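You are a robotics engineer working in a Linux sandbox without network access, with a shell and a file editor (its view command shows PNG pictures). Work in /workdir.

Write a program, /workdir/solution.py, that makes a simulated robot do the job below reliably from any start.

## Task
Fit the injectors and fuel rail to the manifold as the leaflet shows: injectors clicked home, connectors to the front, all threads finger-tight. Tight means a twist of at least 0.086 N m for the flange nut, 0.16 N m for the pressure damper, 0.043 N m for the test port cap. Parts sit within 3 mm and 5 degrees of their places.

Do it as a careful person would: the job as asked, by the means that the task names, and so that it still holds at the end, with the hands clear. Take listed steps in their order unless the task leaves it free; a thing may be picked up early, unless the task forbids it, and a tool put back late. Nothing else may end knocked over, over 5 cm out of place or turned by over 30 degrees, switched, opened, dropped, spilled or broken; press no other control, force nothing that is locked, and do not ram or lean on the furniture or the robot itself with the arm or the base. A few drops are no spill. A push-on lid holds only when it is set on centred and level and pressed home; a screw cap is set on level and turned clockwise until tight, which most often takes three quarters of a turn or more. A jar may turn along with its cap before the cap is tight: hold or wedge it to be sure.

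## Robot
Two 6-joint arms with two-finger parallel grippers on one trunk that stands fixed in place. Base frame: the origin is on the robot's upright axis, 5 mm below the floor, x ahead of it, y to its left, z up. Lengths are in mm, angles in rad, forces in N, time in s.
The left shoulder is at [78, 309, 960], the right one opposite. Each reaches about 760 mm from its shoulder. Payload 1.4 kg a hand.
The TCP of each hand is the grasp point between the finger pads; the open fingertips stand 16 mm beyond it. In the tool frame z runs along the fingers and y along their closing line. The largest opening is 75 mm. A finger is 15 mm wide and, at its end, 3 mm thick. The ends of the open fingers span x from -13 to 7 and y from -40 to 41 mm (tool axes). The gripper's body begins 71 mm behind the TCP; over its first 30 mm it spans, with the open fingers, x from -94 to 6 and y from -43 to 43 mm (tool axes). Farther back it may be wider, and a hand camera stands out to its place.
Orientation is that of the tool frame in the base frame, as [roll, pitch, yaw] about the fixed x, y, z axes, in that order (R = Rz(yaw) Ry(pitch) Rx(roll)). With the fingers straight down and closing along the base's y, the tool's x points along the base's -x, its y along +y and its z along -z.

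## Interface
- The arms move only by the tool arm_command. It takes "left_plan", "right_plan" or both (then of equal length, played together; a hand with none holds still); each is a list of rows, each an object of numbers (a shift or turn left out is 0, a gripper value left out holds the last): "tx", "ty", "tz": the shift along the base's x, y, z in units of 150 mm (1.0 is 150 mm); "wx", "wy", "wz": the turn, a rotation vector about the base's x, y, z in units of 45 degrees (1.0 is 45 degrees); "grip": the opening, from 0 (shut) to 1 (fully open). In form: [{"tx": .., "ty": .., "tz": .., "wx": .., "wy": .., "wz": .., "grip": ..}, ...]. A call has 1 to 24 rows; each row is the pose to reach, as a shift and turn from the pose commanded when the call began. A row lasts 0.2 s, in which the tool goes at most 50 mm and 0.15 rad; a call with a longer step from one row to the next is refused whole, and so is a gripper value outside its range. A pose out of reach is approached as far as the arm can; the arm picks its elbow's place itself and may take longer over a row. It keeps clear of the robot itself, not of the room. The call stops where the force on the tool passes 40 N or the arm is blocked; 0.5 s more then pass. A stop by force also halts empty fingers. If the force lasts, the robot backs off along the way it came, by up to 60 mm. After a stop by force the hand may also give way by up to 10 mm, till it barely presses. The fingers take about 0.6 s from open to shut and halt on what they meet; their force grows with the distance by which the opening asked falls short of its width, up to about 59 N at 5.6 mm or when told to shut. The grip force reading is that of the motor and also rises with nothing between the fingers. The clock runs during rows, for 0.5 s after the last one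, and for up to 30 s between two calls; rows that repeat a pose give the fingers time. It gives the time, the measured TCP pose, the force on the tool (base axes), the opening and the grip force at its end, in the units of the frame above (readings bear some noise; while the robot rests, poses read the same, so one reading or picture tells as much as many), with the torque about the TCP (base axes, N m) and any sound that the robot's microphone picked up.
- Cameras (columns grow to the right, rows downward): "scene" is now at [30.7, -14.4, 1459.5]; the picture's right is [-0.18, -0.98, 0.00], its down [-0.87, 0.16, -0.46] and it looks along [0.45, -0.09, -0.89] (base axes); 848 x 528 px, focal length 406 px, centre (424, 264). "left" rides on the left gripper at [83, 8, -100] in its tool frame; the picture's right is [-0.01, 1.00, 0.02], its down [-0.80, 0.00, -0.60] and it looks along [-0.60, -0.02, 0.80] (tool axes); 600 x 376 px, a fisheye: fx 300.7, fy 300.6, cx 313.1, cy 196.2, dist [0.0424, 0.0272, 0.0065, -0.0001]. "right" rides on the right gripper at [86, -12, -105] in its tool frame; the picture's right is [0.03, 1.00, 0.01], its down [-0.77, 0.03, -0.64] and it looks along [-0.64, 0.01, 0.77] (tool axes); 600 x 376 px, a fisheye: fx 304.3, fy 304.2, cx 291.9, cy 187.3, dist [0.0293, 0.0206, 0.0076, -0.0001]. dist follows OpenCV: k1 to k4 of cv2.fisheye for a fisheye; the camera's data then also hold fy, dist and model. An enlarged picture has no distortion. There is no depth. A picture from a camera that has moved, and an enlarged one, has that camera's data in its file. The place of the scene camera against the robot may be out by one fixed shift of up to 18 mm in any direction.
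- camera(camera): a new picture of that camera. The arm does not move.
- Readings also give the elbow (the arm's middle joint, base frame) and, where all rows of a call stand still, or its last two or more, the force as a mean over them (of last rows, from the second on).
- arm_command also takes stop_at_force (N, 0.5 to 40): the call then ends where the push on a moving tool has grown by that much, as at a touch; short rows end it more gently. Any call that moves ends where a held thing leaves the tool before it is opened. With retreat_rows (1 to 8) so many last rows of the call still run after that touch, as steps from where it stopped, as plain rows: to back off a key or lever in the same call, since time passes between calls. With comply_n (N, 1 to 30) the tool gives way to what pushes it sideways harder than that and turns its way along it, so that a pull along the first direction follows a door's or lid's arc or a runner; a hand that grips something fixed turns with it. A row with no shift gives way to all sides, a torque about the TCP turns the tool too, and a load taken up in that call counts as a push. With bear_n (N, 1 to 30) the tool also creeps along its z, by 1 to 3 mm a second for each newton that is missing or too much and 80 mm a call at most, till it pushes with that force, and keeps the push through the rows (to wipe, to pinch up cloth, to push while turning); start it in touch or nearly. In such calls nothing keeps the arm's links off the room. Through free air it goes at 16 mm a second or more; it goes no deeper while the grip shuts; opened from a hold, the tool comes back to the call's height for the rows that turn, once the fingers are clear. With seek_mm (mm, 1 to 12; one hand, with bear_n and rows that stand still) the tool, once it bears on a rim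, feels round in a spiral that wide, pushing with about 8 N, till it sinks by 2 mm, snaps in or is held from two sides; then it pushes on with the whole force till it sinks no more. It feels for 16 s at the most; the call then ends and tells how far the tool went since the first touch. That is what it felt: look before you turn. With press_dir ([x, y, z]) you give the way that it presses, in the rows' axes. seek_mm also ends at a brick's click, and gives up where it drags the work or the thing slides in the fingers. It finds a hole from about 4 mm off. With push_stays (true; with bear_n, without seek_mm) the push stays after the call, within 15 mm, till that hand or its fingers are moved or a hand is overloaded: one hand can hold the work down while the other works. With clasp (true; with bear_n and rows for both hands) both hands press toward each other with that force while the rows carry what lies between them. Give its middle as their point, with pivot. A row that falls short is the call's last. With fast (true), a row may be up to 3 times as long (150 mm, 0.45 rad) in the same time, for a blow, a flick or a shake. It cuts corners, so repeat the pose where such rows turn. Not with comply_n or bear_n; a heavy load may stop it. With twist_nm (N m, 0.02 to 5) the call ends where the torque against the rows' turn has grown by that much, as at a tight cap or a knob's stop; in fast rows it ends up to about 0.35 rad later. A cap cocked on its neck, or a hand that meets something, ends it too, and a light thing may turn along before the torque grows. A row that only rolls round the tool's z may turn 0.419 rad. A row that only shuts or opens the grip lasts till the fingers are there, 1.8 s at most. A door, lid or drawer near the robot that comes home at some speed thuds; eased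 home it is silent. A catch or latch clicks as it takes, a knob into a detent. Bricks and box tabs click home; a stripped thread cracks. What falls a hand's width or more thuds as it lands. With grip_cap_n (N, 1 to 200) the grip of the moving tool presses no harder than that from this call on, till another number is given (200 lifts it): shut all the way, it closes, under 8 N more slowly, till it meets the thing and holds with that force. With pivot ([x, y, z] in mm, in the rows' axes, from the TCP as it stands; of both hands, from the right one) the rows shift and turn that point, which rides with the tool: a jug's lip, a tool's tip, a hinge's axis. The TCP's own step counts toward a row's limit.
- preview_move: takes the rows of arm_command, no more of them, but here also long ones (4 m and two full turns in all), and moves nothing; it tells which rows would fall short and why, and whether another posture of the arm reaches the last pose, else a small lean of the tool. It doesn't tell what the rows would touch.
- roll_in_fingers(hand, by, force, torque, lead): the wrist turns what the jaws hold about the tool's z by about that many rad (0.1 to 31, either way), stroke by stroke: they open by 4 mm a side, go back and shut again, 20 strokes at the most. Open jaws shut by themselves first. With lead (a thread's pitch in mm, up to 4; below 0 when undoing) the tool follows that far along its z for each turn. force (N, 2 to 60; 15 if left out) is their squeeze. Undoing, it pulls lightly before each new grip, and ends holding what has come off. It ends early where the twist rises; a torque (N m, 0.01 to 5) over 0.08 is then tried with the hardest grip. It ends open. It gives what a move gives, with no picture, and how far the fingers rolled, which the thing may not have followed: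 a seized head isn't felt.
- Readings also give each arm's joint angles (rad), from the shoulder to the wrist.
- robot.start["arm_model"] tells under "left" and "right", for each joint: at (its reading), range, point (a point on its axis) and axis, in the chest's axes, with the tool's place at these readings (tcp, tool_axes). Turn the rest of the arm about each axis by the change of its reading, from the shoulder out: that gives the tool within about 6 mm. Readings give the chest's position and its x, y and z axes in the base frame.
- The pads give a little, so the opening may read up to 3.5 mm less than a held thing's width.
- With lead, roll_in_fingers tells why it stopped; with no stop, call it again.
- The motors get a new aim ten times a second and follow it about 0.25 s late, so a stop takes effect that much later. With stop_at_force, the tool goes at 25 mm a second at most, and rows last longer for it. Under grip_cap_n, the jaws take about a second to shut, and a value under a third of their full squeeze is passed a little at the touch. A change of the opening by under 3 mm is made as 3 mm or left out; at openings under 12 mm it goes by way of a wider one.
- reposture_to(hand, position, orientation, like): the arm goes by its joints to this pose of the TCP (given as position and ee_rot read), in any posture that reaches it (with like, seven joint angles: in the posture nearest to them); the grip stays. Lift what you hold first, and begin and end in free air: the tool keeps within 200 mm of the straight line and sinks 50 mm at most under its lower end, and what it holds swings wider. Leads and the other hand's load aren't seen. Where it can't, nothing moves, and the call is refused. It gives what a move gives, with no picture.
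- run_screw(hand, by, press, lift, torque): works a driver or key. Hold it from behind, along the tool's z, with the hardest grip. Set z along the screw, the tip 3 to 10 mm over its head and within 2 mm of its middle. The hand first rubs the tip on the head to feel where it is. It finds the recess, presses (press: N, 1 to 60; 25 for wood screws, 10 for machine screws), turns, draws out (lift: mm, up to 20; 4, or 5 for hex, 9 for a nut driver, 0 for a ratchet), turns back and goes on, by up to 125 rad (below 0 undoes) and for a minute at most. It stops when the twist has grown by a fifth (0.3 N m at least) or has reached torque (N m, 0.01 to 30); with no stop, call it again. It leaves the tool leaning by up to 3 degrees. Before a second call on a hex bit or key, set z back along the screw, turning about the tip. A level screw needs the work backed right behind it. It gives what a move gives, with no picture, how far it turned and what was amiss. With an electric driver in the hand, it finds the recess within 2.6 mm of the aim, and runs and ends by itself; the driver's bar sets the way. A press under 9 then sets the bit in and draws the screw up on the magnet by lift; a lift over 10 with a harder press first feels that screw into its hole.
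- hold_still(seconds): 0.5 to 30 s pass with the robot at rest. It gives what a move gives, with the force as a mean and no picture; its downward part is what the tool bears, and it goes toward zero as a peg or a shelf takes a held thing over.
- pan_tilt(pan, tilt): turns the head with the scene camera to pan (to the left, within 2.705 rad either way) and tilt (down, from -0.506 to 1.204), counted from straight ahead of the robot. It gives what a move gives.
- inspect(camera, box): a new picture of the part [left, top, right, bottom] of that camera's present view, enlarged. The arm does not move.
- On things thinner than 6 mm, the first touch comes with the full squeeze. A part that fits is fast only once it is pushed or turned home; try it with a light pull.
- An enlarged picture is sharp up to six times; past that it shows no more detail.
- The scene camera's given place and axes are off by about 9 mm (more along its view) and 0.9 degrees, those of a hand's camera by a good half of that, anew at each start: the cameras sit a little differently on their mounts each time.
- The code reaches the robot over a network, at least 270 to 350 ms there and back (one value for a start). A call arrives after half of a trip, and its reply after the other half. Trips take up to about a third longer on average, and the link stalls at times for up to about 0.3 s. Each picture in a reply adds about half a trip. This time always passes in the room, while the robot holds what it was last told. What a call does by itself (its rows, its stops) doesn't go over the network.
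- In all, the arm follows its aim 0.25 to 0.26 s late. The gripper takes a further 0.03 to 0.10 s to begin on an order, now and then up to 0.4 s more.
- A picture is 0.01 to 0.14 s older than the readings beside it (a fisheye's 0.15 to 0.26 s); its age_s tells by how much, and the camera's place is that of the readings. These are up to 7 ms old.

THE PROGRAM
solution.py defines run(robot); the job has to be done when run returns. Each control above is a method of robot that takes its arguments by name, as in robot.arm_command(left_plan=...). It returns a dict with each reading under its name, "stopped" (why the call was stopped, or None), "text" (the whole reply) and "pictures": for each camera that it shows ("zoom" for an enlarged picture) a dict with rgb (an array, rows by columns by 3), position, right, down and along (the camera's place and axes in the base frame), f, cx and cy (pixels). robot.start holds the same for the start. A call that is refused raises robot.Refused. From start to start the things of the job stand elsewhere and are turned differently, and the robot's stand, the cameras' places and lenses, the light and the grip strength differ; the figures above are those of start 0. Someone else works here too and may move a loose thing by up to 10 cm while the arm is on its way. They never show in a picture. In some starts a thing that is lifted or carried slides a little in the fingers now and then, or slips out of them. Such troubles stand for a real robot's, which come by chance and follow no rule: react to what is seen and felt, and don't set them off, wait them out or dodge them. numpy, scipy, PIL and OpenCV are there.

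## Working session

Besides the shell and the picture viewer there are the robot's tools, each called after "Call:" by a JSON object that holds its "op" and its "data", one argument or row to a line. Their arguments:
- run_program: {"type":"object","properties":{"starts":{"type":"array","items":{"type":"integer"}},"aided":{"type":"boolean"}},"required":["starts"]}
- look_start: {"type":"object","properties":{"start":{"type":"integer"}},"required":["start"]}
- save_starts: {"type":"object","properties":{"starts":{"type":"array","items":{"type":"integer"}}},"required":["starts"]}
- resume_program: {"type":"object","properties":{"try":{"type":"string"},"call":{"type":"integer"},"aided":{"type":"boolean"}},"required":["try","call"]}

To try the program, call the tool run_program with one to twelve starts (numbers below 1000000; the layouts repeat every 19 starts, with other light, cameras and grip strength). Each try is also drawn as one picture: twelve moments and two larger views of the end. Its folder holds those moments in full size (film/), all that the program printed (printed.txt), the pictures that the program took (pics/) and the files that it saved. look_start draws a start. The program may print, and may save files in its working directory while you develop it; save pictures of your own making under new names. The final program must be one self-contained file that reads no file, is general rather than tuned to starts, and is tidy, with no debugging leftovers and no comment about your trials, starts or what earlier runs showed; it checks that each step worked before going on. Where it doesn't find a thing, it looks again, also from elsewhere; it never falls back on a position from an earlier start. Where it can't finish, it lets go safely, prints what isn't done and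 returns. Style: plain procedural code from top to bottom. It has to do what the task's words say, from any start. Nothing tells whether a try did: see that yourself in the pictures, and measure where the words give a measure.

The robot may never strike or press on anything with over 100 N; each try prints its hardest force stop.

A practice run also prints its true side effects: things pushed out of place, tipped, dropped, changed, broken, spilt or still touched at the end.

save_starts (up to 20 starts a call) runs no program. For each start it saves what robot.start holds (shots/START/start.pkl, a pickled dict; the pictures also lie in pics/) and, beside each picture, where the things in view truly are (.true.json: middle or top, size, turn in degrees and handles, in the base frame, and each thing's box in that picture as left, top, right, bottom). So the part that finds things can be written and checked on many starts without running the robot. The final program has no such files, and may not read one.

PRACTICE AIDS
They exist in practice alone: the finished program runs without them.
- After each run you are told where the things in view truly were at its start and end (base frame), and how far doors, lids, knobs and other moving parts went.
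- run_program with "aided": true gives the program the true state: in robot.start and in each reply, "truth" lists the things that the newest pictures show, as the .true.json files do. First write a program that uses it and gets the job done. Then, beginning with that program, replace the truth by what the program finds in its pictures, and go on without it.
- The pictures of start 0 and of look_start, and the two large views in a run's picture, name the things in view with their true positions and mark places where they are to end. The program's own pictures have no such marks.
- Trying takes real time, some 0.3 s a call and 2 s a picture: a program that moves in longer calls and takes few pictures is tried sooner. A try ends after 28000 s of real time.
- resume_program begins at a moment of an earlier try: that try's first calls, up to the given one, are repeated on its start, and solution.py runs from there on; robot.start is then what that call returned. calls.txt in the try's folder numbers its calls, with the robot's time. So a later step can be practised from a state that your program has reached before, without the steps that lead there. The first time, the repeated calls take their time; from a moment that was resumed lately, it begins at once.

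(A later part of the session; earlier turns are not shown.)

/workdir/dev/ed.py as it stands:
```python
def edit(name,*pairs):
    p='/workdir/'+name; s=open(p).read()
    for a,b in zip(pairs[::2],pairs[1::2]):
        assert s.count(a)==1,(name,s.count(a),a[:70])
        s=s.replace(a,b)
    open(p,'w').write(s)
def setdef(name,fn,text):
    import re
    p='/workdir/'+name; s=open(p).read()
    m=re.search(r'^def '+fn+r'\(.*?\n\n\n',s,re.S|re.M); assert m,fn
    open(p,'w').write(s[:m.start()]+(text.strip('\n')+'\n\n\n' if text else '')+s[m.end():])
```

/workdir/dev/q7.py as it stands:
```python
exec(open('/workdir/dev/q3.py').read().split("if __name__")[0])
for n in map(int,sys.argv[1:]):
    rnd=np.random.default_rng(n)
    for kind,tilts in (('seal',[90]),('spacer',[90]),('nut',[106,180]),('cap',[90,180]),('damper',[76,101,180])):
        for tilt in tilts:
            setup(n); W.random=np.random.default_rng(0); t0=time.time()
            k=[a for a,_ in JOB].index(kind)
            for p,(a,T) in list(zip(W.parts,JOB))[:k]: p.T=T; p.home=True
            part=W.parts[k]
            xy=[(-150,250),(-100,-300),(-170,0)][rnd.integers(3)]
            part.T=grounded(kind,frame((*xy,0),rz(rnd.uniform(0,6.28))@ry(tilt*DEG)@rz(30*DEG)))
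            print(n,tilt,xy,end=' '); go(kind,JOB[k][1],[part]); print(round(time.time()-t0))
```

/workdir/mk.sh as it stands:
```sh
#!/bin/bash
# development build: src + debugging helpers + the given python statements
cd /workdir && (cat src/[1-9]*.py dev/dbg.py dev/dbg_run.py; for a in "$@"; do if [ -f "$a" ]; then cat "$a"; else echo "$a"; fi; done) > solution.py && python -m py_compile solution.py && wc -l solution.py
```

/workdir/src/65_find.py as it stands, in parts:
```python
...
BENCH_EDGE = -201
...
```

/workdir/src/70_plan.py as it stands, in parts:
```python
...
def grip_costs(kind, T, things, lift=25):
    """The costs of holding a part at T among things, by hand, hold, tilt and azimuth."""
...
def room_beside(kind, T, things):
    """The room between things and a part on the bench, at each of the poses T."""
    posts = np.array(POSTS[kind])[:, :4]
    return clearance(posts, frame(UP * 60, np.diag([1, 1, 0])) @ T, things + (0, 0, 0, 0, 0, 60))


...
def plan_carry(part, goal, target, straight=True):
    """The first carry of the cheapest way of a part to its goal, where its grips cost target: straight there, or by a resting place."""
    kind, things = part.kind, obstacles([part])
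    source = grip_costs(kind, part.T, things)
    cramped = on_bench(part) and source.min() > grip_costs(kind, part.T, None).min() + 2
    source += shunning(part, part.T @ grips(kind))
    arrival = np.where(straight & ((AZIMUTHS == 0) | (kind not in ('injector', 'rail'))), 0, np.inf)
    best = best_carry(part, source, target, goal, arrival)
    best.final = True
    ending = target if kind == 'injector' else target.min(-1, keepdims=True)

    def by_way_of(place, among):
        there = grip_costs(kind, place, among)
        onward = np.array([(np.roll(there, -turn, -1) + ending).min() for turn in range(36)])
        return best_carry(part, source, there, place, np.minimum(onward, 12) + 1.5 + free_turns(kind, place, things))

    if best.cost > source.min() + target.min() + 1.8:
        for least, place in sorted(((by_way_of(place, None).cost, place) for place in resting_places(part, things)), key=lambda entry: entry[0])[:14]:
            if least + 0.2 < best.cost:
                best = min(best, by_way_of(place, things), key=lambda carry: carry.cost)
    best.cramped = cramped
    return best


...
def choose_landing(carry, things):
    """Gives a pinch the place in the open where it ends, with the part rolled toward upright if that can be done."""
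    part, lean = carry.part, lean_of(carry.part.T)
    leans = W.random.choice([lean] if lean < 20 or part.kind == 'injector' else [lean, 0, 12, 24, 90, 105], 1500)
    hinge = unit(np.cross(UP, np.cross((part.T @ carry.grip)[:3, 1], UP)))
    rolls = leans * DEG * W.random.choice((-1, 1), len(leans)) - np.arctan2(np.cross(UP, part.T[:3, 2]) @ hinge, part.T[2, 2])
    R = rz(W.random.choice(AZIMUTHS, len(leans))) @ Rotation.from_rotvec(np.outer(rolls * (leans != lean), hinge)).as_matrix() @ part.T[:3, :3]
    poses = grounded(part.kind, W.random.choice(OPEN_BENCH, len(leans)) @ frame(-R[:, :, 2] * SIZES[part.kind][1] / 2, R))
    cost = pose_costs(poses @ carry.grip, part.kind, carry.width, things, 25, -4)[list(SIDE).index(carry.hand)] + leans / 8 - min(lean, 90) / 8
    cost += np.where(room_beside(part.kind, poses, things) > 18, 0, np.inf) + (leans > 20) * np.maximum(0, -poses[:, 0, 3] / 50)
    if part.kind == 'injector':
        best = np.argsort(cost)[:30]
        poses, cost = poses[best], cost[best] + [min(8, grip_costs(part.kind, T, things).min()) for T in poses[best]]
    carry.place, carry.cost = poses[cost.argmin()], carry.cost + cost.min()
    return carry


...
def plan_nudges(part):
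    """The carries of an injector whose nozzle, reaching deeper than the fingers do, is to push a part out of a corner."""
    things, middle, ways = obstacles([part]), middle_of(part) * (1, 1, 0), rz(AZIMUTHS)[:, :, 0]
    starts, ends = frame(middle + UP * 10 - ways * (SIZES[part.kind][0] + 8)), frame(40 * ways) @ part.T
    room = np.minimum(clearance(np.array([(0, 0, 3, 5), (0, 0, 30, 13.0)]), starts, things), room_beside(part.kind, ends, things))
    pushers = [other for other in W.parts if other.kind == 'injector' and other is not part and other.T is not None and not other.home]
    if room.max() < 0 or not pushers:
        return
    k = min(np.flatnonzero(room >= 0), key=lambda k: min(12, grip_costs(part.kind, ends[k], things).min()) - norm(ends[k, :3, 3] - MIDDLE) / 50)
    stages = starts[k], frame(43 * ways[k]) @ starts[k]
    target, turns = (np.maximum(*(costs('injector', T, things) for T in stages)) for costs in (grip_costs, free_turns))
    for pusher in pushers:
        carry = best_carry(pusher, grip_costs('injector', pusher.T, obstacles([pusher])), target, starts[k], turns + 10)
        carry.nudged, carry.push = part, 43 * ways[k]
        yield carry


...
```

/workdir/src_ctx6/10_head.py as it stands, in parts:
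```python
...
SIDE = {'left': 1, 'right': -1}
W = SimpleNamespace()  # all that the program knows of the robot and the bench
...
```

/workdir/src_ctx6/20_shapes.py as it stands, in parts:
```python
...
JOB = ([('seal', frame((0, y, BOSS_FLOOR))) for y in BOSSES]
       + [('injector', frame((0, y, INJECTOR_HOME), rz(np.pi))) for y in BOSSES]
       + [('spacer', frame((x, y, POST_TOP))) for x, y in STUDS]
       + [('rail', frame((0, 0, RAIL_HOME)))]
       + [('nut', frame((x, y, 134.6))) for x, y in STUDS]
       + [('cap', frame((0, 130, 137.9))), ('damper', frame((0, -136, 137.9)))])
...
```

```bash
cd /workdir && python - <<'EOF'
s=open('dev/q7.py').read()
s=s.replace("            k=[a for a,_ in JOB]","            W.parts.sort(key=lambda p:[a for a,_ in JOB].index(p.kind))\n            k=[a for a,_ in JOB]")
open('dev/q7.py','w').write(s)
EOF
./mk.sh "DEADLINE=4200"
(timeout 550 python dev/q7.py 4 5 > /tmp/q_a.txt 2>&1 &); timeout 550 python dev/q7.py 9 1 > /tmp/q_b.txt 2>&1; sleep 15; cat /tmp/q_[ab].txt
```

```text
2068 solution.py
4 90 (-170, 0) sea [11.0]l27/0/0N-160,-10 [-205.   20.] FAIL[-204.63   19.99] | 14
4 90 (-170, 0) spa [6.3]r26/23/23#72,-284L90 [2.0]l30/52/38 | 9
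4 106 (-170, 0) nut [6.2]r24/15/30#3,-445L90 [-4.9]r22/29/49#-150,159L12 [1.6]l27/8/8 | 21
4 180 (-150, 250) nut [6.6]l24/29/46#1,443L105 [3.4]l24/0/15#2,435L90 [2.8]l22/0/0#58,405L90 [4.2]l27/30/60 | 20
4 90 (-100, -300) cap [3.3]r22/0/0#62,-288L90 [3.3]r22/0/0#58,-448L90 [7.0]r26/34/56@-100,160 [0.3]l26/8/8 | 24
4 180 (-170, 0) cap [6.1]l22/29/46#-2,-236L105 [-2.8]r22/29/52#3,-443L25 [1.7]r26/0/0@-150,-160 [0.2]l26/8/8 | 18
4 76 (-150, 250) dam [-3.9]l45/6/58#-99,-396L13 [0.6]r51/8/8 | 11
4 101 (-100, -300) dam [2.1]r46/9/20#14,-304L90 [2.3]r51/38/52 | 10
4 180 (-170, 0) dam [6.4]r31/49/26#62,-422L105 [-4.7]r45/29/52#54,-435L24 [0.3]r51/8/8 | 19
5 90 (-170, 0) sea [2.2]l29/0/0#5,354L90 [3.1]l33/34/56 | 8
5 90 (-170, 0) spa [7.8]l26/30/30#48,403L90 [2.6]l26/0/0#4,307L90 [2.8]l30/34/56 | 17
5 106 (-100, -300) nut [-1.7]r22/29/53#59,-438L24 [2.2]r27/0/0@-150,-120 [0.7]l27/8/8 | 11
5 180 (-150, 250) nut [6.7]l24/29/46#55,402L105 [3.3]l24/0/15#-0,401L90 [5.2]l27/26/64 | 14
5 90 (-100, -300) cap [5.0]r26/34/56 | 3
5 180 (-100, -300) cap [6.0]r22/29/46#55,-395L105 [4.3]r22/0/0#59,-288L105 [3.9]r22/0/15#52,-279L90 [3.3]r22/1/1#1,-233L90 [-4.9]r22/29/49#-100,158L14 | 40
5 76 (-150, 250) dam [2.4]l31/14/14#20,350L76 [3.4]l51/45/32@-100,120 [0.3]r51/8/8 | 17
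5 101 (-170, 0) dam [2.0]r45/0/11#42,-445L90 [1.9]r46/1/1#42,-285L90 [1.9]r45/1/1#10,-342L90 [2.1]r51/38/52 | 28
5 180 (-150, 250) dam [5.5]r31/50/40#5,-299L90 [1.9]r46/1/1#60,-339L90 [3.4]r51/34/56 | 19
9 90 (-100, -300) sea [-3.7]r29/49/29#-150,-241L13 [0.6]r33/16/16 | 8
9 90 (-170, 0) spa [3.9]l26/27/27#47,321L90 [2.7]l26/3/3#52,370L90 [2.6]l26/0/0#54,411L90 [5.5]l30/28/64 | 27
9 106 (-170, 0) nut [3.4]r24/0/16#3,-365L90 [-5.0]r22/29/49#-150,159L12 [1.3]r27/28/28 | 22
9 180 (-170, 0) nut [6.5]r24/29/46#56,-436L105 [3.3]r24/0/15#57,-436L90 [2.8]r24/0/0#57,-284L90 [2.9]r24/0/0#55,-442L90 [2.8]r22/0/0#55,-241L90 | 29
9 90 (-170, 0) cap [3.7]r22/8/8#55,-274L90 [-1.7]r22/30/50#-50,358L13 [1.0]l26/20/20 | 15
9 180 (-170, 0) cap [6.0]r22/29/46#55,-435L105 [3.9]r22/0/15#52,-398L90 [3.3]r22/1/1#10,-434L90 [6.8]r21/52/38@-150,-120 [1.0]l26/20/20 | 27
9 76 (-170, 0) dam [3.3]l31/16/16#0,418L76 [2.9]l51/24/52@-100,-160 [0.4]r51/0/0 | 13
9 101 (-100, -300) dam [-5.4]r45/29/60#-53,397L13 [1.7]l51/0/0@-150,200 [0.2]r51/8/8 | 22
9 180 (-170, 0) dam [6.3]l31/49/26#55,377L105 [2.0]l45/0/15#47,427L90 [2.0]l46/6/6#42,355L90 [2.0]l46/5/5#42,365L90 [2.0]l46/6/6#41,401L90 | 42
1 90 (-100, -300) sea [-4.0]r29/17/50#60,-437L25 [0.3]r33/0/0 | 6
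1 90 (-100, -300) spa [2.8]r30/26/64 | 2
1 106 (-170, 0) nut [-2.7]r22/29/53#60,-438L24 [0.9]r27/20/20 | 7
1 180 (-170, 0) nut [6.6]r24/29/46#55,-439L105 [3.4]r24/1/14#55,-438L90 [2.8]r22/0/0#59,-365L90 [-3.7]r22/49/29#-149,-321L12 [3.4]r27/32/32@5,-320 | 31
1 90 (-150, 250) cap [1.8]r22/29/38#57,-438L25 [0.9]r26/20/20 | 8
1 180 (-170, 0) cap [6.0]r22/29/46#55,-434L105 [3.8]r22/0/15#53,-397L90 [3.3]r22/1/1#52,-321L90 [3.2]r22/0/0#62,-312L90 [5.9]r26/34/56 | 21
1 76 (-150, 250) dam [2.6]r51/38/38@-100,-400 [0.1]r51/8/8 | 4
1 101 (-150, 250) dam [5.9]r44/57/44@-100,-400 [0.1]r51/8/8 | 8
1 180 (-170, 0) dam [6.4]r31/29/46#42,-436L105 [2.0]r46/0/15#44,-270L90 [1.9]r45/0/0#48,-294L90 [1.9]r46/1/1#43,-353L90 [1.9]r46/0/0#42,-246L90 | 46
```

```bash
cd /workdir && cat > /tmp/e.py <<'EOF'
exec(open('/workdir/dev/ed.py').read())
edit('src/70_plan.py', "source.min() > grip_costs(kind, part.T, None).min() + 2", "source.min() > grip_costs(kind, part.T, things[:0]).min() + 2",
"""[list(SIDE).index(carry.hand)] + leans / 8 - min(lean, 90) / 8
    cost += np.where(room_beside(part.kind, poses, things) > 18, 0, np.inf) + (leans > 20) * np.maximum(0, -poses[:, 0, 3] / 50)
    if part.kind == 'injector':
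        best = np.argsort(cost)[:30]
        poses, cost = poses[best], cost[best] + [min(8, grip_costs(part.kind, T, things).min()) for T in poses[best]]
    carry.place, carry.cost = poses[cost.argmin()], carry.cost + cost.min()
""", """[list(SIDE).index(carry.hand)] + np.minimum(leans, 30) / 8
    cost += np.where(room_beside(part.kind, poses, things) > 18, 0, np.inf) + (leans > 20) * np.maximum(0, -poses[:, 0, 3] / 50)
    onward = 10.0 * (leans > 30)
    for k in np.flatnonzero((leans > 30) & (cost < cost.min() + 2.5))[:24]:
        onward[k] = min(10, grip_costs(part.kind, poses[k], things).min())
    carry.place, carry.cost = poses[np.argmin(cost + onward)], carry.cost + np.min(cost + onward)
""")
EOF
python /tmp/e.py
(timeout 550 python dev/q7.py 4 5 > /tmp/q_a.txt 2>&1 &); timeout 550 python dev/q7.py 9 1 > /tmp/q_b.txt 2>&1; sleep 15; cat /tmp/q_[ab].txt
```

```text
4 90 (-170, 0) sea FAIL[-170.    0.] | 7
4 90 (-170, 0) spa [10.5]r26/23/23#5,-453L90 [2.2]r30/46/44 | 17
4 106 (-170, 0) nut [18.5]r24/15/15#10,-321L106 [10.3]r24/0/16#64,-436L90 [6.3]r22/29/49#-150,159L13 [1.6]l27/8/8 | 46
4 180 (-150, 250) nut [16.9]l24/11/11#5,360L180 [16.5]l24/0/0#60,440L180 [16.4]l24/0/0#5,320L180 [16.4]l24/0/0#5,360L180 [16.4]l24/0/0#60,360L180 | 33
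4 90 (-100, -300) cap [8.1]r22/0/0#4,-328L90 [8.0]r22/0/0#59,-328L90 [8.1]r22/1/1#3,-368L90 [7.0]r26/34/56@-100,160 [0.3]l26/8/8 | 71
4 180 (-170, 0) cap [15.7]l22/0/0#60,320L180 [15.7]l22/0/0#5,320L180 [15.7]l22/0/0#60,360L180 [15.7]l22/0/0#5,360L180 [15.7]l22/0/0#60,320L180 | 32
4 76 (-150, 250) dam [5.6]l45/6/58#-99,-396L13 [0.6]r51/8/8 | 22
4 101 (-100, -300) dam [6.1]r46/9/20#9,-418L90 [2.1]r51/38/52 | 21
4 180 (-170, 0) dam [11.3]r31/49/26#0,-417L105 [6.6]r51/41/64 | 11
5 90 (-170, 0) sea [6.2]l29/0/0#6,434L90 [3.1]l33/34/56 | 13
5 90 (-170, 0) spa [12.0]l26/30/30#-0,411L90 [2.8]l30/30/60 | 11
5 106 (-100, -300) nut [9.5]r22/29/53#59,-438L24 [2.2]r27/0/0@-150,-120 [0.7]l27/8/8 | 15
5 180 (-150, 250) nut [17.0]l24/8/8#5,440L180 [16.4]l24/0/0#5,320L180 [16.4]l24/0/0#60,360L180 [16.4]l24/0/0#5,360L180 [16.5]l24/0/0#60,320L180 | 32
5 90 (-100, -300) cap [5.0]r26/34/56 | 3
5 180 (-100, -300) cap [15.7]r22/0/0#60,-360L180 [15.7]r22/0/0#60,-280L180 [15.7]r22/0/0#60,-400L180 [15.7]r22/0/0#5,-240L180 [15.7]r22/0/0#60,-240L180 | 34
5 76 (-150, 250) dam [6.2]l31/14/14#55,418L76 [2.8]l51/32/44@-50,-240 [0.3]r51/8/8 | 9 90 (-100, -300) sea [6.4]r29/5/5#1,-405L90 [2.9]r33/30/60 | 17
9 90 (-170, 0) spa [8.2]l26/27/27#58,412L90 [2.8]l30/26/64 | 15
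9 106 (-170, 0) nut [10.3]r24/0/16#3,-365L90 [6.3]r22/29/49#-150,159L12 [1.3]r27/28/28 | 36
9 180 (-170, 0) nut [16.5]r24/0/0#60,-360L180 [16.4]r24/0/0#60,-280L180 [16.4]r24/0/0#60,-360L180 [16.4]r24/0/0#60,-280L180 [16.4]r24/0/0#5,-320L180 | 35
9 90 (-170, 0) cap [8.4]r22/8/8#6,-392L90 [4.7]r26/34/56 | 12
9 180 (-170, 0) cap [15.7]l22/0/0#5,360L180 [15.7]l22/0/0#5,440L180 [15.7]l22/0/0#5,320L180 [15.7]l22/1/1#5,400L180 [15.7]l22/0/0#5,440L180 | 33
9 76 (-170, 0) dam [7.1]l31/16/16#0,418L76 [2.9]l51/24/52@-100,-160 [0.4]r51/0/0 | 21
9 101 (-100, -300) dam [5.9]r45/29/60#-53,397L13 [1.7]l51/0/0@-150,200 [0.2]r51/8/8 | 32
9 180 (-170, 0) dam [16.2]l31/0/0#5,400L180 [16.3]l31/0/0#5,440L180 [10.5]l31/51/39#-51,419L90 [4.4]l51/38/52@-100,120 [0.2]r51/8/8 | 31
1 90 (-100, -300) sea [7.2]r29/17/50#60,-437L25 [0.3]r33/0/0 | 10
1 90 (-100, -300) spa [2.8]r30/26/64 | 2
1 106 (-170, 0) nut [8.6]r22/29/53#60,-438L24 [0.9]r27/20/20 | 12
1 180 (-170, 0) nut [16.4]r24/0/0#60,-320L180 [16.4]r24/0/0#60,-320L180 [16.4]r24/0/0#5,-440L180 [16.4]r24/0/0#5,-320L180 [16.5]r24/0/0#60,-360L180 | 31
1 90 (-150, 250) cap [8.1]r22/1/1#56,-407L90 [4.7]r26/34/56 | 14
1 180 (-170, 0) cap [15.7]r22/0/0#60,-360L180 [15.7]r22/0/0#60,-280L180 [15.7]r22/0/0#60,-360L180 [15.7]r22/0/0#5,-320L180 [15.7]r22/0/0#5,-400L180 | 31
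1 76 (-150, 250) dam [2.6]r51/38/38@-100,-400 [0.1]r51/8/8 | 4
1 101 (-150, 250) dam [5.9]r44/57/44@-100,-400 [0.1]r51/8/8 | 8
1 180 (-170, 0) dam [13.2]r31/49/26#15,-345L105 [5.2]r45/49/44#59,-324L14 [0.1]r51/8/8 | 37
```

```bash
cd /workdir && cat > /tmp/e.py <<'EOF'
exec(open('/workdir/dev/ed.py').read())
edit('src/70_plan.py', """    onward = 10.0 * (leans > 30)
    for k in np.flatnonzero((leans > 30) & (cost < cost.min() + 2.5))[:24]:
        onward[k] = min(10, grip_costs(part.kind, poses[k], things).min())
""", """    onward = leans / 9 * (leans > 30)
    for k in np.flatnonzero((abs(leans - 80) < 50) & (cost < cost.min() + 2.5))[:24]:
        onward[k] = min(onward[k], 2 + grip_costs(part.kind, poses[k], things).min())
""", """room_beside(part.kind, ends, things))
""", """room_beside(part.kind, ends, things))
    room = np.minimum(room, ends[:, 0, 3] - BENCH_EDGE - 40)
""")
EOF
python /tmp/e.py; ./mk.sh "DEADLINE=4200"
```

```text
2069 solution.py
```

Call:
{"op": "run_program", "data": {
  "starts": [76,86,90,78,84,88,91,94,77,93,85,89],
  "aided": true
}}

```text
start 76: the program ran to its end; ended at 896 s after 530 calls; force stops 0; side effects: none; picture: runs/043_start76/film.png
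truly, at the start (base frame, mm): injector seal middle [549.0, -347.0, 751.0], turned -7.0 degrees; injector seal middle [390.0, -427.0, 751.0], turned 133.0 degrees; injector seal middle [348.0, 160.0, 751.0], turned -17.0 degrees; injector seal middle [418.0, 372.0, 751.0], turned -152.0 degrees; fuel rail middle [432.0, -40.0, 774.0], turned -86.0 degrees; rail spacer middle [597.0, -385.0, 758.0], turned 137.0 degrees; orange injector middle [449.0, 209.0, 787.0], turned -156.0 degrees; orange injector middle [497.0, 212.0, 787.0], turned -168.0 degrees; orange injector middle [540.0, 214.0, 787.0], turned -150.0 degrees; orange injector middle [588.0, 218.0, 787.0], turned -164.0 degrees; flange nut middle [486.0, 303.0, 751.0], turned -73.0 degrees; flange nut middle [560.0, -289.0, 751.0], turned 144.0 degrees; pressure damper middle [678.0, -424.0, 764.0], turned -84.0 degrees; test port cap middle [569.0, 342.0, 753.0], turned 171.0 degrees
truly, at the end (base frame, mm): injector seal middle [521.0, -84.0, 799.0], turned 32.0 degrees; injector seal middle [516.0, 4.0, 799.0], turned -158.0 degrees; injector seal middle [525.0, -172.0, 803.0], turned 104.0 degrees; injector seal middle [510.0, 91.0, 799.0], turned 148.0 degrees; fuel rail middle [432.0, -40.0, 774.0], turned -86.0 degrees; rail spacer middle [381.0, -292.0, 758.0], turned -93.0 degrees; rail spacer middle [597.0, -385.0, 758.0], turned 137.0 degrees; orange injector middle [502.0, 91.0, 822.0], turned -87.0 degrees; orange injector middle [507.0, 3.0, 822.0], turned -87.0 degrees; orange injector middle [513.0, -85.0, 822.0], turned -85.0 degrees; orange injector middle [550.0, -437.0, 755.0], turned 71.0 degrees; flange nut middle [486.0, 303.0, 751.0], turned -73.0 degrees; flange nut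 middle [560.0, -289.0, 751.0], turned 144.0 degrees; pressure damper middle [678.0, -424.0, 764.0], turned -84.0 degrees; test port cap middle [569.0, 342.0, 753.0], turned 171.0 degrees
[530] RESULT home 7 real 988 cpu 114 robot 895.6 troubles 7

start 86: the program ran to its end; ended at 861 s after 530 calls; force stops 0; side effects: none; picture: runs/043_start86/film.png
truly, at the start (base frame, mm): injector seal middle [348.0, 184.0, 746.0], turned 176.0 degrees; injector seal middle [536.0, -239.0, 746.0], turned -123.0 degrees; injector seal middle [641.0, -339.0, 746.0], turned -37.0 degrees; injector seal middle [357.0, 289.0, 746.0], turned -33.0 degrees; fuel rail middle [419.0, -32.0, 768.0], turned -86.0 degrees; rail spacer middle [474.0, -375.0, 752.0], turned -155.0 degrees; orange injector middle [435.0, 217.0, 782.0], turned -156.0 degrees; orange injector middle [482.0, 221.0, 782.0], turned -168.0 degrees; orange injector middle [526.0, 224.0, 782.0], turned -150.0 degrees; orange injector middle [573.0, 228.0, 782.0], turned -164.0 degrees; flange nut middle [632.0, 188.0, 745.0], turned 139.0 degrees; flange nut middle [419.0, -341.0, 745.0], turned -18.0 degrees; pressure damper middle [470.0, -290.0, 759.0], turned 1.0 degrees; test port cap middle [349.0, 382.0, 748.0], turned -111.0 degrees
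truly, at the end (base frame, mm): injector seal middle [496.0, 101.0, 794.0], turned 147.0 degrees; injector seal middle [509.0, -75.0, 794.0], turned 90.0 degrees; injector seal middle [441.0, -121.0, 746.0], turned -50.0 degrees; injector seal middle [502.0, 13.0, 794.0], turned 23.0 degrees; fuel rail middle [418.0, -32.0, 768.0], turned -86.0 degrees; rail spacer middle [423.0, -272.0, 752.0], turned 58.0 degrees; rail spacer middle [474.0, -375.0, 752.0], turned -155.0 degrees; orange injector middle [500.0, -76.0, 817.0], turned -86.0 degrees; orange injector middle [494.0, 12.0, 817.0], turned -86.0 degrees; orange injector middle [488.0, 100.0, 817.0], turned -86.0 degrees; orange injector middle [451.0, -63.0, 750.0], turned 42.0 degrees; flange nut middle [632.0, 188.0, 745.0], turned 139.0 degrees; flange nut middle [419.0, -341.0, 745.0], turned -18.0 degrees; pressure damper middle [470.0, -290.0, 759.0], turned 1.0 degrees; test port cap middle [349.0, 382.0, 748.0], turned -111.0 degrees
[530] RESULT home 7 real 965 cpu 116 robot 860.3 troubles 7

start 90: the program ran to its end; ended at 2335 s after 1221 calls; force stops 0; side effects: none; picture: runs/043_start90/film.png
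truly, at the start (base frame, mm): injector seal middle [320.0, -305.0, 739.0], turned 44.0 degrees; injector seal middle [455.0, -442.0, 739.0], turned -2.0 degrees; injector seal middle [373.0, 361.0, 739.0], turned 126.0 degrees; injector seal middle [491.0, 215.0, 739.0], turned -168.0 degrees; fuel rail middle [386.0, -108.0, 762.0], turned -89.0 degrees; rail spacer middle [600.0, -359.0, 746.0], turned 16.0 degrees; rail spacer middle [417.0, -504.0, 746.0], turned 65.0 degrees; orange injector middle [386.0, 113.0, 745.0], turned -67.0 degrees; orange injector middle [462.0, 141.0, 775.0], turned -171.0 degrees; orange injector middle [505.0, 141.0, 775.0], turned -153.0 degrees; orange injector middle [553.0, 143.0, 775.0], turned -167.0 degrees; flange nut middle [438.0, -342.0, 739.0], turned -38.0 degrees; flange nut middle [463.0, 370.0, 739.0], turned 4.0 degrees; pressure damper middle [549.0, -325.0, 752.0], turned 167.0 degrees; test port cap middle [376.0, 195.0, 742.0], turned 71.0 degrees
truly, at the end (base frame, mm): injector seal middle [474.0, -156.0, 788.0], turned 174.0 degrees; injector seal middle [471.0, -68.0, 787.0], turned 11.0 degrees; injector seal middle [475.0, -244.0, 787.0], turned 120.0 degrees; injector seal middle [469.0, 20.0, 788.0], turned -139.0 degrees; fuel rail middle [491.0, -97.0, 857.0], turned -89.0 degrees; rail spacer middle [512.0, -200.0, 850.0], turned 105.0 degrees; orange injector middle [467.0, -244.0, 811.0], turned -91.0 degrees; orange injector middle [463.0, -68.0, 811.0], turned -89.0 degrees; orange injector middle [461.0, 20.0, 811.0], turned -89.0 degrees; orange injector middle [465.0, -156.0, 811.0], turned -90.0 degrees; flange nut middle [508.0, -23.0, 874.0], turned 132.0 degrees; flange nut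 middle [512.0, -199.0, 874.0], turned -12.0 degrees; pressure damper middle [475.0, -248.0, 890.0], turned -159.0 degrees; test port cap middle [469.0, 18.0, 880.0], turned 51.0 degrees
[1221] RESULT home 15 real 2365 cpu 314 robot 2334.3 troubles 6

start 78: the program ran to its end; ended at 2746 s after 1408 calls; force stops 0; side effects: none; picture: runs/043_start78/film.png
truly, at the start (base frame, mm): injector seal middle [504.0, 194.0, 738.0], turned 0.0 degrees; injector seal middle [323.0, -443.0, 738.0], turned -85.0 degrees; injector seal middle [317.0, -249.0, 738.0], turned -5.0 degrees; injector seal middle [697.0, 116.0, 738.0], turned -57.0 degrees; fuel rail middle [398.0, -132.0, 760.0], turned -97.0 degrees; rail spacer middle [362.0, -502.0, 744.0], turned 119.0 degrees; rail spacer middle [493.0, -368.0, 744.0], turned 19.0 degrees; orange injector middle [406.0, 130.0, 741.0], turned -132.0 degrees; orange injector middle [507.0, 105.0, 774.0], turned -179.0 degrees; orange injector middle [550.0, 99.0, 774.0], turned -161.0 degrees; orange injector middle [598.0, 94.0, 774.0], turned -175.0 degrees; flange nut middle [543.0, 240.0, 737.0], turned 86.0 degrees; flange nut middle [495.0, -515.0, 737.0], turned 12.0 degrees; pressure damper middle [367.0, -366.0, 751.0], turned -75.0 degrees; test port cap middle [456.0, 207.0, 740.0], turned 55.0 degrees
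truly, at the end (base frame, mm): injector seal middle [478.0, -191.0, 786.0], turned -32.0 degrees; injector seal middle [498.0, -17.0, 786.0], turned -114.0 degrees; injector seal middle [488.0, -104.0, 786.0], turned 34.0 degrees; injector seal middle [467.0, -279.0, 786.0], turned 141.0 degrees; fuel rail middle [504.0, -135.0, 855.0], turned -97.0 degrees; rail spacer middle [510.0, -239.0, 848.0], turned 159.0 degrees; rail spacer middle [531.0, -64.0, 848.0], turned 49.0 degrees; orange injector middle [459.0, -278.0, 809.0], turned -97.0 degrees; orange injector middle [490.0, -15.0, 809.0], turned -97.0 degrees; orange injector middle [480.0, -103.0, 809.0], turned -97.0 degrees; orange injector middle [469.0, -190.0, 809.0], turned -96.0 degrees; flange nut middle [510.0, -239.0, 872.0], turned 65.0 degrees; flange nut middle [531.0, -64.0, 872.0], turned 117.0 degrees; pressure damper middle [466.0, -283.0, 889.0], turned 33.0 degrees; test port cap middle [498.0, -19.0, 878.0], turned 70.0 degrees
[1408] RESULT home 15 real 2650 cpu 402 robot 2745.0 troubles 6

start 84: the program ran to its end; ended at 962 s after 586 calls; force stops 0; side effects: none; picture: runs/043_start84/film.png
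truly, at the start (base frame, mm): injector seal middle [405.0, -382.0, 747.0], turned -121.0 degrees; injector seal middle [433.0, 222.0, 747.0], turned 111.0 degrees; injector seal middle [348.0, 357.0, 747.0], turned 163.0 degrees; injector seal middle [382.0, 296.0, 747.0], turned -119.0 degrees; fuel rail middle [405.0, -87.0, 769.0], turned -87.0 degrees; rail spacer middle [781.0, -357.0, 753.0], turned 79.0 degrees; rail spacer middle [462.0, -362.0, 753.0], turned -106.0 degrees; orange injector middle [389.0, 143.0, 751.0], turned 7.0 degrees; orange injector middle [472.0, 165.0, 783.0], turned -169.0 degrees; orange injector middle [515.0, 167.0, 783.0], turned -151.0 degrees; orange injector middle [563.0, 170.0, 783.0], turned -165.0 degrees; flange nut middle [348.0, 170.0, 746.0], turned -129.0 degrees; flange nut middle [664.0, -119.0, 746.0], turned -1.0 degrees; pressure damper middle [694.0, -275.0, 760.0], turned -163.0 degrees
truly, at the end (base frame, mm): injector seal middle [489.0, -44.0, 795.0], turned 13.0 degrees; injector seal middle [484.0, 44.0, 795.0], turned 86.0 degrees; injector seal middle [500.0, -219.0, 796.0], turned -97.0 degrees; injector seal middle [421.0, -162.0, 747.0], turned 107.0 degrees; fuel rail middle [405.0, -87.0, 769.0], turned -87.0 degrees; rail spacer middle [781.0, -357.0, 753.0], turned 79.0 degrees; rail spacer middle [462.0, -362.0, 753.0], turned -106.0 degrees; orange injector middle [389.0, 143.0, 751.0], turned 7.0 degrees; orange injector middle [481.0, -44.0, 818.0], turned -87.0 degrees; orange injector middle [475.0, 44.0, 818.0], turned -88.0 degrees; orange injector middle [306.0, -71.0, 751.0], turned 35.0 degrees; flange nut middle [348.0, 170.0, 746.0], turned -129.0 degrees; flange nut middle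 [323.0, 226.0, 746.0], turned 69.0 degrees; pressure damper middle [694.0, -275.0, 760.0], turned -163.0 degrees; test port cap middle [466.0, -489.0, 749.0], turned -41.0 degrees
[586] RESULT home 6 real 1036 cpu 132 robot 961.3 troubles 7

start 88: the program ran to its end; ended at 2168 s after 1254 calls; force stops 0; side effects: none; picture: runs/043_start88/film.png
truly, at the start (base frame, mm): injector seal middle [483.0, 380.0, 741.0], turned 178.0 degrees; injector seal middle [415.0, 367.0, 741.0], turned -6.0 degrees; injector seal middle [650.0, 465.0, 741.0], turned 132.0 degrees; injector seal middle [402.0, -267.0, 741.0], turned -73.0 degrees; fuel rail middle [429.0, 67.0, 763.0], turned -88.0 degrees; rail spacer middle [449.0, -183.0, 747.0], turned -21.0 degrees; rail spacer middle [557.0, -279.0, 747.0], turned 9.0 degrees; orange injector middle [453.0, 315.0, 777.0], turned -158.0 degrees; orange injector middle [500.0, 317.0, 777.0], turned -170.0 degrees; orange injector middle [544.0, 318.0, 777.0], turned -152.0 degrees; orange injector middle [592.0, 321.0, 777.0], turned -166.0 degrees; flange nut middle [503.0, 482.0, 740.0], turned -72.0 degrees; flange nut middle [510.0, -300.0, 740.0], turned 160.0 degrees; pressure damper middle [650.0, -54.0, 754.0], turned -97.0 degrees
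truly, at the end (base frame, mm): injector seal middle [510.0, 196.0, 789.0], turned -172.0 degrees; injector seal middle [514.0, 109.0, 789.0], turned 158.0 degrees; injector seal middle [521.0, -67.0, 789.0], turned 85.0 degrees; injector seal middle [517.0, 21.0, 789.0], turned -80.0 degrees; fuel rail middle [534.0, 81.0, 858.0], turned -88.0 degrees; rail spacer middle [551.0, 154.0, 851.0], turned 10.0 degrees; orange injector middle [502.0, 196.0, 812.0], turned -86.0 degrees; orange injector middle [512.0, -68.0, 812.0], turned -89.0 degrees; orange injector middle [509.0, 20.0, 812.0], turned -86.0 degrees; orange injector middle [505.0, 108.0, 812.0], turned -88.0 degrees; flange nut middle [550.0, 154.0, 875.0], turned -40.0 degrees; flange nut middle [557.0, -22.0, 875.0], turned -48.0 degrees; pressure damper middle [520.0, -72.0, 892.0], turned -46.0 degrees; test port cap middle [510.0, 194.0, 881.0], turned 175.0 degrees
[1254] RESULT home 15 real 2176 cpu 241 robot 2167.8 troubles 4

start 91: the program ran to its end; ended at 1773 s after 997 calls; force stops 0; side effects: none; picture: runs/043_start91/film.png
truly, at the start (base frame, mm): injector seal middle [357.0, 390.0, 744.0], turned -3.0 degrees; injector seal middle [446.0, -245.0, 744.0], turned -148.0 degrees; injector seal middle [591.0, 235.0, 744.0], turned -1.0 degrees; injector seal middle [522.0, -41.0, 744.0], turned -128.0 degrees; fuel rail middle [295.0, 5.0, 767.0], turned -92.0 degrees; rail spacer middle [512.0, -131.0, 751.0], turned 172.0 degrees; rail spacer middle [293.0, -226.0, 751.0], turned 136.0 degrees; orange injector middle [336.0, 252.0, 780.0], turned -162.0 degrees; orange injector middle [384.0, 251.0, 780.0], turned -174.0 degrees; orange injector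 middle [427.0, 249.0, 780.0], turned -156.0 degrees; orange injector middle [473.0, 310.0, 757.0], turned 1.0 degrees; flange nut middle [340.0, -334.0, 744.0], turned -50.0 degrees; pressure damper middle [309.0, -436.0, 757.0], turned 144.0 degrees; test port cap middle [412.0, -231.0, 747.0], turned 9.0 degrees; leaflet middle [700.0, -8.0, 871.0], turned -94.0 degrees; carb cleaner can middle [733.0, -596.0, 847.0], turned -137.0 degrees
truly, at the end (base frame, mm): injector seal middle [385.0, 129.0, 793.0], turned -53.0 degrees; injector seal middle [383.0, 41.0, 793.0], turned -171.0 degrees; injector seal middle [380.0, -47.0, 793.0], turned -83.0 degrees; injector seal middle [377.0, -135.0, 793.0], turned -76.0 degrees; fuel rail middle [401.0, 12.0, 862.0], turned -92.0 degrees; rail spacer middle [416.0, -93.0, 855.0], turned -167.0 degrees; rail spacer middle [422.0, 83.0, 855.0], turned 175.0 degrees; orange injector middle [372.0, -46.0, 816.0], turned -92.0 degrees; orange injector middle [374.0, 42.0, 816.0], turned -92.0 degrees; orange injector middle [377.0, 129.0, 816.0], turned -91.0 degrees; orange injector middle [369.0, -135.0, 816.0], turned -89.0 degrees; flange nut middle [417.0, -92.0, 879.0], turned 96.0 degrees; flange nut middle [422.0, 84.0, 879.0], turned -134.0 degrees; pressure damper middle [309.0, -436.0, 757.0], turned 144.0 degrees; test port cap middle [373.0, -324.0, 747.0], turned 1.0 degrees
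[997] RESULT home 13 real 1785 cpu 185 robot 1772.0 troubles 7

start 94: the program ran to its end; ended at 1961 s after 1107 calls; force stops 0; side effects: none; picture: runs/043_start94/film.png
truly, at the start (base frame, mm): injector seal middle [390.0, -327.0, 736.0], turned 155.0 degrees; injector seal middle [389.0, 183.0, 736.0], turned -23.0 degrees; injector seal middle [716.0, -499.0, 736.0], turned 113.0 degrees; injector seal middle [498.0, 179.0, 736.0], turned 81.0 degrees; fuel rail middle [441.0, -137.0, 759.0], turned -89.0 degrees; rail spacer middle [379.0, -185.0, 743.0], turned -95.0 degrees; rail spacer middle [430.0, -444.0, 743.0], turned -68.0 degrees; orange injector middle [426.0, 104.0, 742.0], turned -179.0 degrees; orange injector middle [518.0, 112.0, 772.0], turned -171.0 degrees; orange injector middle [562.0, 112.0, 772.0], turned -153.0 degrees; orange injector middle [610.0, 114.0, 772.0], turned -167.0 degrees; flange nut middle [484.0, 243.0, 736.0], turned 23.0 degrees; flange nut middle [697.0, 261.0, 736.0], turned -33.0 degrees; pressure damper middle [681.0, -170.0, 749.0], turned -99.0 degrees; test port cap middle [478.0, -400.0, 738.0], turned -95.0 degrees
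truly, at the end (base frame, mm): injector seal middle [526.0, -8.0, 784.0], turned 147.0 degrees; injector seal middle [527.0, -97.0, 784.0], turned -62.0 degrees; injector seal middle [530.0, -273.0, 784.0], turned 137.0 degrees; injector seal middle [529.0, -185.0, 784.0], turned 49.0 degrees; fuel rail middle [547.0, -125.0, 854.0], turned -89.0 degrees; rail spacer middle [567.0, -228.0, 847.0], turned -115.0 degrees; rail spacer middle [565.0, -52.0, 847.0], turned -18.0 degrees; orange injector middle [522.0, -273.0, 807.0], turned -90.0 degrees; orange injector middle [517.0, -9.0, 807.0], turned -89.0 degrees; orange injector middle [519.0, -97.0, 807.0], turned -89.0 degrees; orange injector middle [520.0, -185.0, 807.0], turned -88.0 degrees; flange nut middle [564.0, -52.0, 870.0], turned 66.0 degrees; flange nut middle [567.0, -228.0, 870.0], turned -73.0 degrees; pressure damper middle [529.0, -277.0, 887.0], turned -49.0 degrees; test port cap middle [525.0, -11.0, 876.0], turned -58.0 degrees
[1107] RESULT home 15 real 2057 cpu 178 robot 1960.5 troubles 0

start 77: the program ran to its end; ended at 1760 s after 932 calls; force stops 0; side effects: none; picture: runs/043_start77/film.png
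truly, at the start (base frame, mm): injector seal middle [436.0, -148.0, 745.0], turned -172.0 degrees; injector seal middle [651.0, -125.0, 745.0], turned -173.0 degrees; injector seal middle [263.0, -486.0, 745.0], turned -64.0 degrees; injector seal middle [689.0, -4.0, 745.0], turned 76.0 degrees; fuel rail middle [386.0, -313.0, 767.0], turned -134.0 degrees; rail spacer middle [182.0, -569.0, 751.0], turned 84.0 degrees; rail spacer middle [340.0, -276.0, 751.0], turned -21.0 degrees; orange injector middle [582.0, -159.0, 781.0], turned 156.0 degrees; orange injector middle [617.0, -192.0, 781.0], turned 144.0 degrees; orange injector middle [647.0, -223.0, 781.0], turned 162.0 degrees; orange injector middle [682.0, -256.0, 781.0], turned 148.0 degrees; flange nut middle [509.0, -121.0, 744.0], turned -77.0 degrees; flange nut middle [497.0, -544.0, 744.0], turned 157.0 degrees; pressure damper middle [331.0, -582.0, 757.0], turned -37.0 degrees; test port cap middle [449.0, -541.0, 747.0], turned -110.0 degrees; leaflet middle [629.0, -666.0, 871.0], turned -140.0 degrees
truly, at the end (base frame, mm): injector seal middle [536.0, -282.0, 793.0], turned -4.0 degrees; injector seal middle [413.0, -409.0, 793.0], turned 128.0 degrees; injector seal middle [475.0, -345.0, 793.0], turned -33.0 degrees; injector seal middle [352.0, -472.0, 793.0], turned 90.0 degrees; fuel rail middle [468.0, -379.0, 862.0], turned -134.0 degrees; rail spacer middle [532.0, -341.0, 855.0], turned 65.0 degrees; rail spacer middle [409.0, -466.0, 855.0], turned 6.0 degrees; orange injector middle [530.0, -277.0, 816.0], turned -133.0 degrees; orange injector middle [407.0, -403.0, 816.0], turned -133.0 degrees; orange injector middle [469.0, -340.0, 816.0], turned -133.0 degrees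; orange injector middle [346.0, -466.0, 816.0], turned -134.0 degrees; flange nut middle [533.0, -340.0, 879.0], turned -31.0 degrees; flange nut middle [410.0, -467.0, 879.0], turned -141.0 degrees; pressure damper middle [349.0, -474.0, 896.0], turned 55.0 degrees; test port cap middle [534.0, -284.0, 885.0], turned -104.0 degrees
[932] RESULT home 15 real 1782 cpu 143 robot 1759.1 troubles 1

start 93: the program ran to its end; ended at 1648 s after 851 calls; force stops 1, the hardest at 40 N; side effects: none; picture: runs/043_start93/film.png
truly, at the start (base frame, mm): injector seal middle [703.0, -161.0, 750.0], turned 53.0 degrees; injector seal middle [120.0, -607.0, 750.0], turned -75.0 degrees; injector seal middle [272.0, -758.0, 750.0], turned -60.0 degrees; injector seal middle [431.0, -21.0, 750.0], turned 32.0 degrees; fuel rail middle [310.0, -279.0, 772.0], turned -129.0 degrees; rail spacer middle [280.0, -694.0, 756.0], turned 45.0 degrees; rail spacer middle [397.0, -525.0, 756.0], turned 51.0 degrees; orange injector middle [492.0, -108.0, 786.0], turned 161.0 degrees; orange injector middle [529.0, -138.0, 786.0], turned 149.0 degrees; orange injector middle [563.0, -166.0, 786.0], turned 167.0 degrees; orange injector middle [600.0, -195.0, 786.0], turned 153.0 degrees; flange nut middle [582.0, -303.0, 749.0], turned 27.0 degrees; flange nut middle [129.0, -542.0, 749.0], turned 112.0 degrees; pressure damper middle [169.0, -459.0, 763.0], turned 125.0 degrees; test port cap middle [559.0, -30.0, 752.0], turned 70.0 degrees
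truly, at the end (base frame, mm): injector seal middle [291.0, -440.0, 798.0], turned 66.0 degrees; injector seal middle [457.0, -235.0, 798.0], turned -37.0 degrees; injector seal middle [346.0, -372.0, 798.0], turned -71.0 degrees; injector seal middle [401.0, -304.0, 798.0], turned 22.0 degrees; fuel rail middle [398.0, -338.0, 867.0], turned -129.0 degrees; rail spacer middle [459.0, -293.0, 860.0], turned 90.0 degrees; orange injector middle [450.0, -230.0, 821.0], turned -129.0 degrees; orange injector middle [395.0, -299.0, 821.0], turned -128.0 degrees; orange injector middle [340.0, -367.0, 821.0], turned -128.0 degrees; orange injector middle [284.0, -435.0, 821.0], turned -127.0 degrees; flange nut middle [348.0, -430.0, 884.0], turned 44.0 degrees; flange nut middle [459.0, -293.0, 884.0], turned 5.0 degrees; pressure damper middle [288.0, -444.0, 901.0], turned -10.0 degrees; test port cap middle [455.0, -237.0, 890.0], turned 110.0 degrees
[851] RESULT home 15 real 1696 cpu 134 robot 1647.5 troubles 0

start 85: the program ran to its end; ended at 1866 s after 1067 calls; force stops 0; side effects: inj rail on the floor; picture: runs/043_start85/film.png
truly, at the start (base frame, mm): injector seal middle [328.0, -453.0, 741.0], turned 167.0 degrees; injector seal middle [422.0, 298.0, 741.0], turned 20.0 degrees; injector seal middle [334.0, 119.0, 741.0], turned -90.0 degrees; injector seal middle [674.0, 178.0, 741.0], turned -118.0 degrees; fuel rail middle [345.0, -88.0, 764.0], turned -97.0 degrees; rail spacer middle [535.0, -497.0, 748.0], turned -102.0 degrees; rail spacer middle [488.0, -320.0, 748.0], turned -149.0 degrees; orange injector middle [389.0, 157.0, 777.0], turned 83.0 degrees; orange injector middle [455.0, 149.0, 777.0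], turned -179.0 degrees; orange injector middle [498.0, 143.0, 777.0], turned -161.0 degrees; orange injector middle [545.0, 138.0, 777.0], turned -175.0 degrees; flange nut middle [331.0, 252.0, 741.0], turned 118.0 degrees; flange nut middle [458.0, -431.0, 741.0], turned -61.0 degrees; pressure damper middle [330.0, -312.0, 754.0], turned -28.0 degrees; test port cap middle [518.0, -387.0, 743.0], turned -124.0 degrees
truly, at the end (base frame, mm): injector seal middle [435.0, -59.0, 789.0], turned -128.0 degrees; injector seal middle [445.0, 28.0, 789.0], turned 30.0 degrees; injector seal middle [425.0, -147.0, 790.0], turned -128.0 degrees; injector seal middle [415.0, -234.0, 789.0], turned 168.0 degrees; fuel rail middle [-208.0, -353.0, 26.0], turned 26.0 degrees; rail spacer middle [478.0, -21.0, 852.0], turned -51.0 degrees; rail spacer middle [457.0, -195.0, 852.0], turned -49.0 degrees; orange injector middle [406.0, -233.0, 813.0], turned -98.0 degrees; orange injector middle [427.0, -59.0, 813.0], turned -97.0 degrees; orange injector middle [437.0, 29.0, 813.0], turned -97.0 degrees; orange injector middle [417.0, -146.0, 813.0], turned -97.0 degrees; flange nut middle [331.0, 252.0, 741.0], turned 118.0 degrees; flange nut middle [458.0, -431.0, 741.0], turned -61.0 degrees; pressure damper middle [327.0, -345.0, 754.0], turned 28.0 degrees; test port cap middle [518.0, -387.0, 743.0], turned -124.0 degrees
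[1067] RESULT home 10 real 1773 cpu 238 robot 1865.2 troubles 11

start 89: the program ran to its end; ended at 1892 s after 1010 calls; force stops 0; side effects: none; picture: runs/043_start89/film.png
truly, at the start (base frame, mm): injector seal middle [544.0, 277.0, 754.0], turned -76.0 degrees; injector seal middle [335.0, 572.0, 754.0], turned 20.0 degrees; injector seal middle [513.0, -194.0, 754.0], turned -178.0 degrees; injector seal middle [498.0, 393.0, 754.0], turned -166.0 degrees; fuel rail middle [342.0, 86.0, 777.0], turned -87.0 degrees; rail spacer middle [497.0, -306.0, 761.0], turned -17.0 degrees; rail spacer middle [673.0, -174.0, 761.0], turned 76.0 degrees; orange injector middle [368.0, 344.0, 790.0], turned 28.0 degrees; orange injector middle [412.0, 337.0, 790.0], turned -169.0 degrees; orange injector middle [455.0, 338.0, 790.0], turned -151.0 degrees; orange injector middle [503.0, 341.0, 790.0], turned -165.0 degrees; flange nut middle [482.0, 447.0, 753.0], turned -52.0 degrees; flange nut middle [603.0, -59.0, 753.0], turned 68.0 degrees; pressure damper middle [410.0, -172.0, 767.0], turned -159.0 degrees; test port cap middle [345.0, -112.0, 756.0], turned -155.0 degrees
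truly, at the end (base frame, mm): injector seal middle [431.0, 40.0, 802.0], turned -60.0 degrees; injector seal middle [423.0, 216.0, 802.0], turned 24.0 degrees; injector seal middle [435.0, -47.0, 802.0], turned -158.0 degrees; injector seal middle [427.0, 128.0, 802.0], turned 3.0 degrees; fuel rail middle [448.0, 100.0, 872.0], turned -87.0 degrees; orange injector middle [427.0, -48.0, 825.0], turned -88.0 degrees; orange injector middle [414.0, 216.0, 825.0], turned -86.0 degrees; orange injector middle [419.0, 128.0, 825.0], turned -85.0 degrees; orange injector middle [423.0, 40.0, 825.0], turned -88.0 degrees; flange nut middle [463.0, 174.0, 888.0], turned -11.0 degrees; flange nut middle [471.0, -2.0, 888.0], turned 130.0 degrees; pressure damper middle [435.0, -52.0, 905.0], turned -58.0 degrees; test port cap middle [423.0, 214.0, 894.0], turned 24.0 degrees
[1010] RESULT home 15 real 1948 cpu 191 robot 1891.0 troubles 2
```

```bash
cd /workdir && cat tr.sh lg.sh; ./tr.sh 043 | cut -c1-150
```

```text
#!/bin/bash
# tr.sh RUNPREFIX : troubles of each start
for d in runs/$1*; do n=${d##*start}; echo "== $n (layout $((n % 19))) $(grep RESULT $d/log.txt | cut -d' ' -f3-)"; grep -E "TROUBLE|FAILED|Giving" $d/log.txt | sed -E "s/TROUBLE //; s/'//g; s/:[0-9]+//g; s/\[(fit_part|fetch_early), /[/" | uniq -f1 -c | sed -E 's/^ +1 //; s/^ +//' | cut -c1-150; done
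#!/bin/bash
# lg.sh run from to [grep -v pattern]
awk -v a=$2 -v b=$3 '{ if (match($0,/\[[0-9]+\]/)) n=substr($0,RSTART+1,RLENGTH-2)+0; if (n>=a && n<=b) print }' runs/$1/log.txt | grep -v "stops so far" | grep -Ev "${4:-zzzz}" | sed -E 's/ +/ /g; s/\[ /[/g; s/ \]/]/g; s/ tq \[[^]]*\]//; s/; the commanded pose is now the measured one//; s/([0-9]\.[0-9])[0-9]+([] ])/\1\2/g' | cut -c1-190
== 76 (layout 0) home 7 real 988 cpu 114 robot 895.6 troubles 7
[72] the seal is no longer where it was [bring, look_again, lose]
[498] the injector did not click [click_home]
[502] the injector does not come up [free_hands, put_aside, set_down, lift]
4 [507] the injector sits badly in the fingers [free_hands, put_aside, set_down, line_up]
Giving up: a step went wrong too often
== 77 (layout 1) home 15 real 1782 cpu 143 robot 1759.1 troubles 1
[367] the hand was stopped short of the injector [bring, take_hold]
== 78 (layout 2) home 15 real 2650 cpu 402 robot 2745.0 troubles 6
2 [172] the seal does not sit right [fit_part]
[508] the injector did not stay where it was put [bring, let_go, look_over, lose]
2 [602] no injector is to be found [fit_part]
[762] the injector is not where it was left [bring, let_go, find_again, lose]
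== 84 (layout 8) home 6 real 1036 cpu 132 robot 961.3 troubles 7
[300] the seal does not sit right [fit_part]
[555] the injector did not click [click_home]
[559] the injector does not come up [free_hands, put_aside, set_down, lift]
4 [564] the injector sits badly in the fingers [free_hands, put_aside, set_down, line_up]
Giving up: a step went wrong too often
== 85 (layout 9) home 10 real 1773 cpu 238 robot 1865.2 troubles 11
[105] the seal is no longer where it was [bring, look_again, lose]
2 [183] the seal does not sit right [fit_part]
[466] the fingers did not get a proper hold of the injector [bring, take_hold]
[504] the injector is no longer where it was [bring, look_again, lose]
[674] the rail is no longer where it was [bring, look_again, lose]
5 [753] no rail is to be found [fit_part]
Giving up: a step went wrong too often
== 86 (layout 10) home 7 real 965 cpu 116 robot 860.3 troubles 7
[253] the seal does not sit right [fit_part]
[500] the injector did not click [click_home]
[504] the injector does not come up [free_hands, put_aside, set_down, lift]
4 [509] the injector sits badly in the fingers [free_hands, put_aside, set_down, line_up]
Giving up: a step went wrong too often
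== 88 (layout 12) home 15 real 2176 cpu 241 robot 2167.8 troubles 4
[304] the seal does not sit right [fit_part]
[377] the hand was stopped short of the cap [bring, take_hold]
[477] the fingers did not get a proper hold of the damper [bring, take_hold]
[521] the damper is not where it was left [bring, nudge, find_again, lose]
== 89 (layout 13) home 15 real 1948 cpu 191 robot 1891.0 troubles 2
[371] the fingers did not get a proper hold of the injector [bring, take_hold]
[374] the injector is no longer where it was [bring, look_again, lose]
== 90 (layout 14) home 15 real 2365 cpu 314 robot 2334.3 troubles 6
[440] the injector is not where it was left [bring, let_go, find_again, lose]
[471] the arm was stopped on its way [bring, set_down, travel, swing_to]
[471] the injector is not between the fingers [free_hands, check_grip, lose]
[546] the injector is not where it was left [bring, let_go, find_again, lose]
[694] the arm was stopped on its way [bring, set_down, travel, swing_to]
[694] the rail is not between the fingers [free_hands, check_grip, lose]
== 91 (layout 15) home 13 real 1785 cpu 185 robot 1772.0 troubles 7
[316] the seal does not sit right [fit_part]
[819] the cap does not go into its place [bring, set_down]
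5 [849] the cap does not go into its place [free_hands, put_aside, set_down]
Giving up: a step went wrong too often
== 93 (layout 17) home 15 real 1696 cpu 134 robot 1647.5 troubles 0
== 94 (layout 18) home 15 real 2057 cpu 178 robot 1960.5 troubles 0
```

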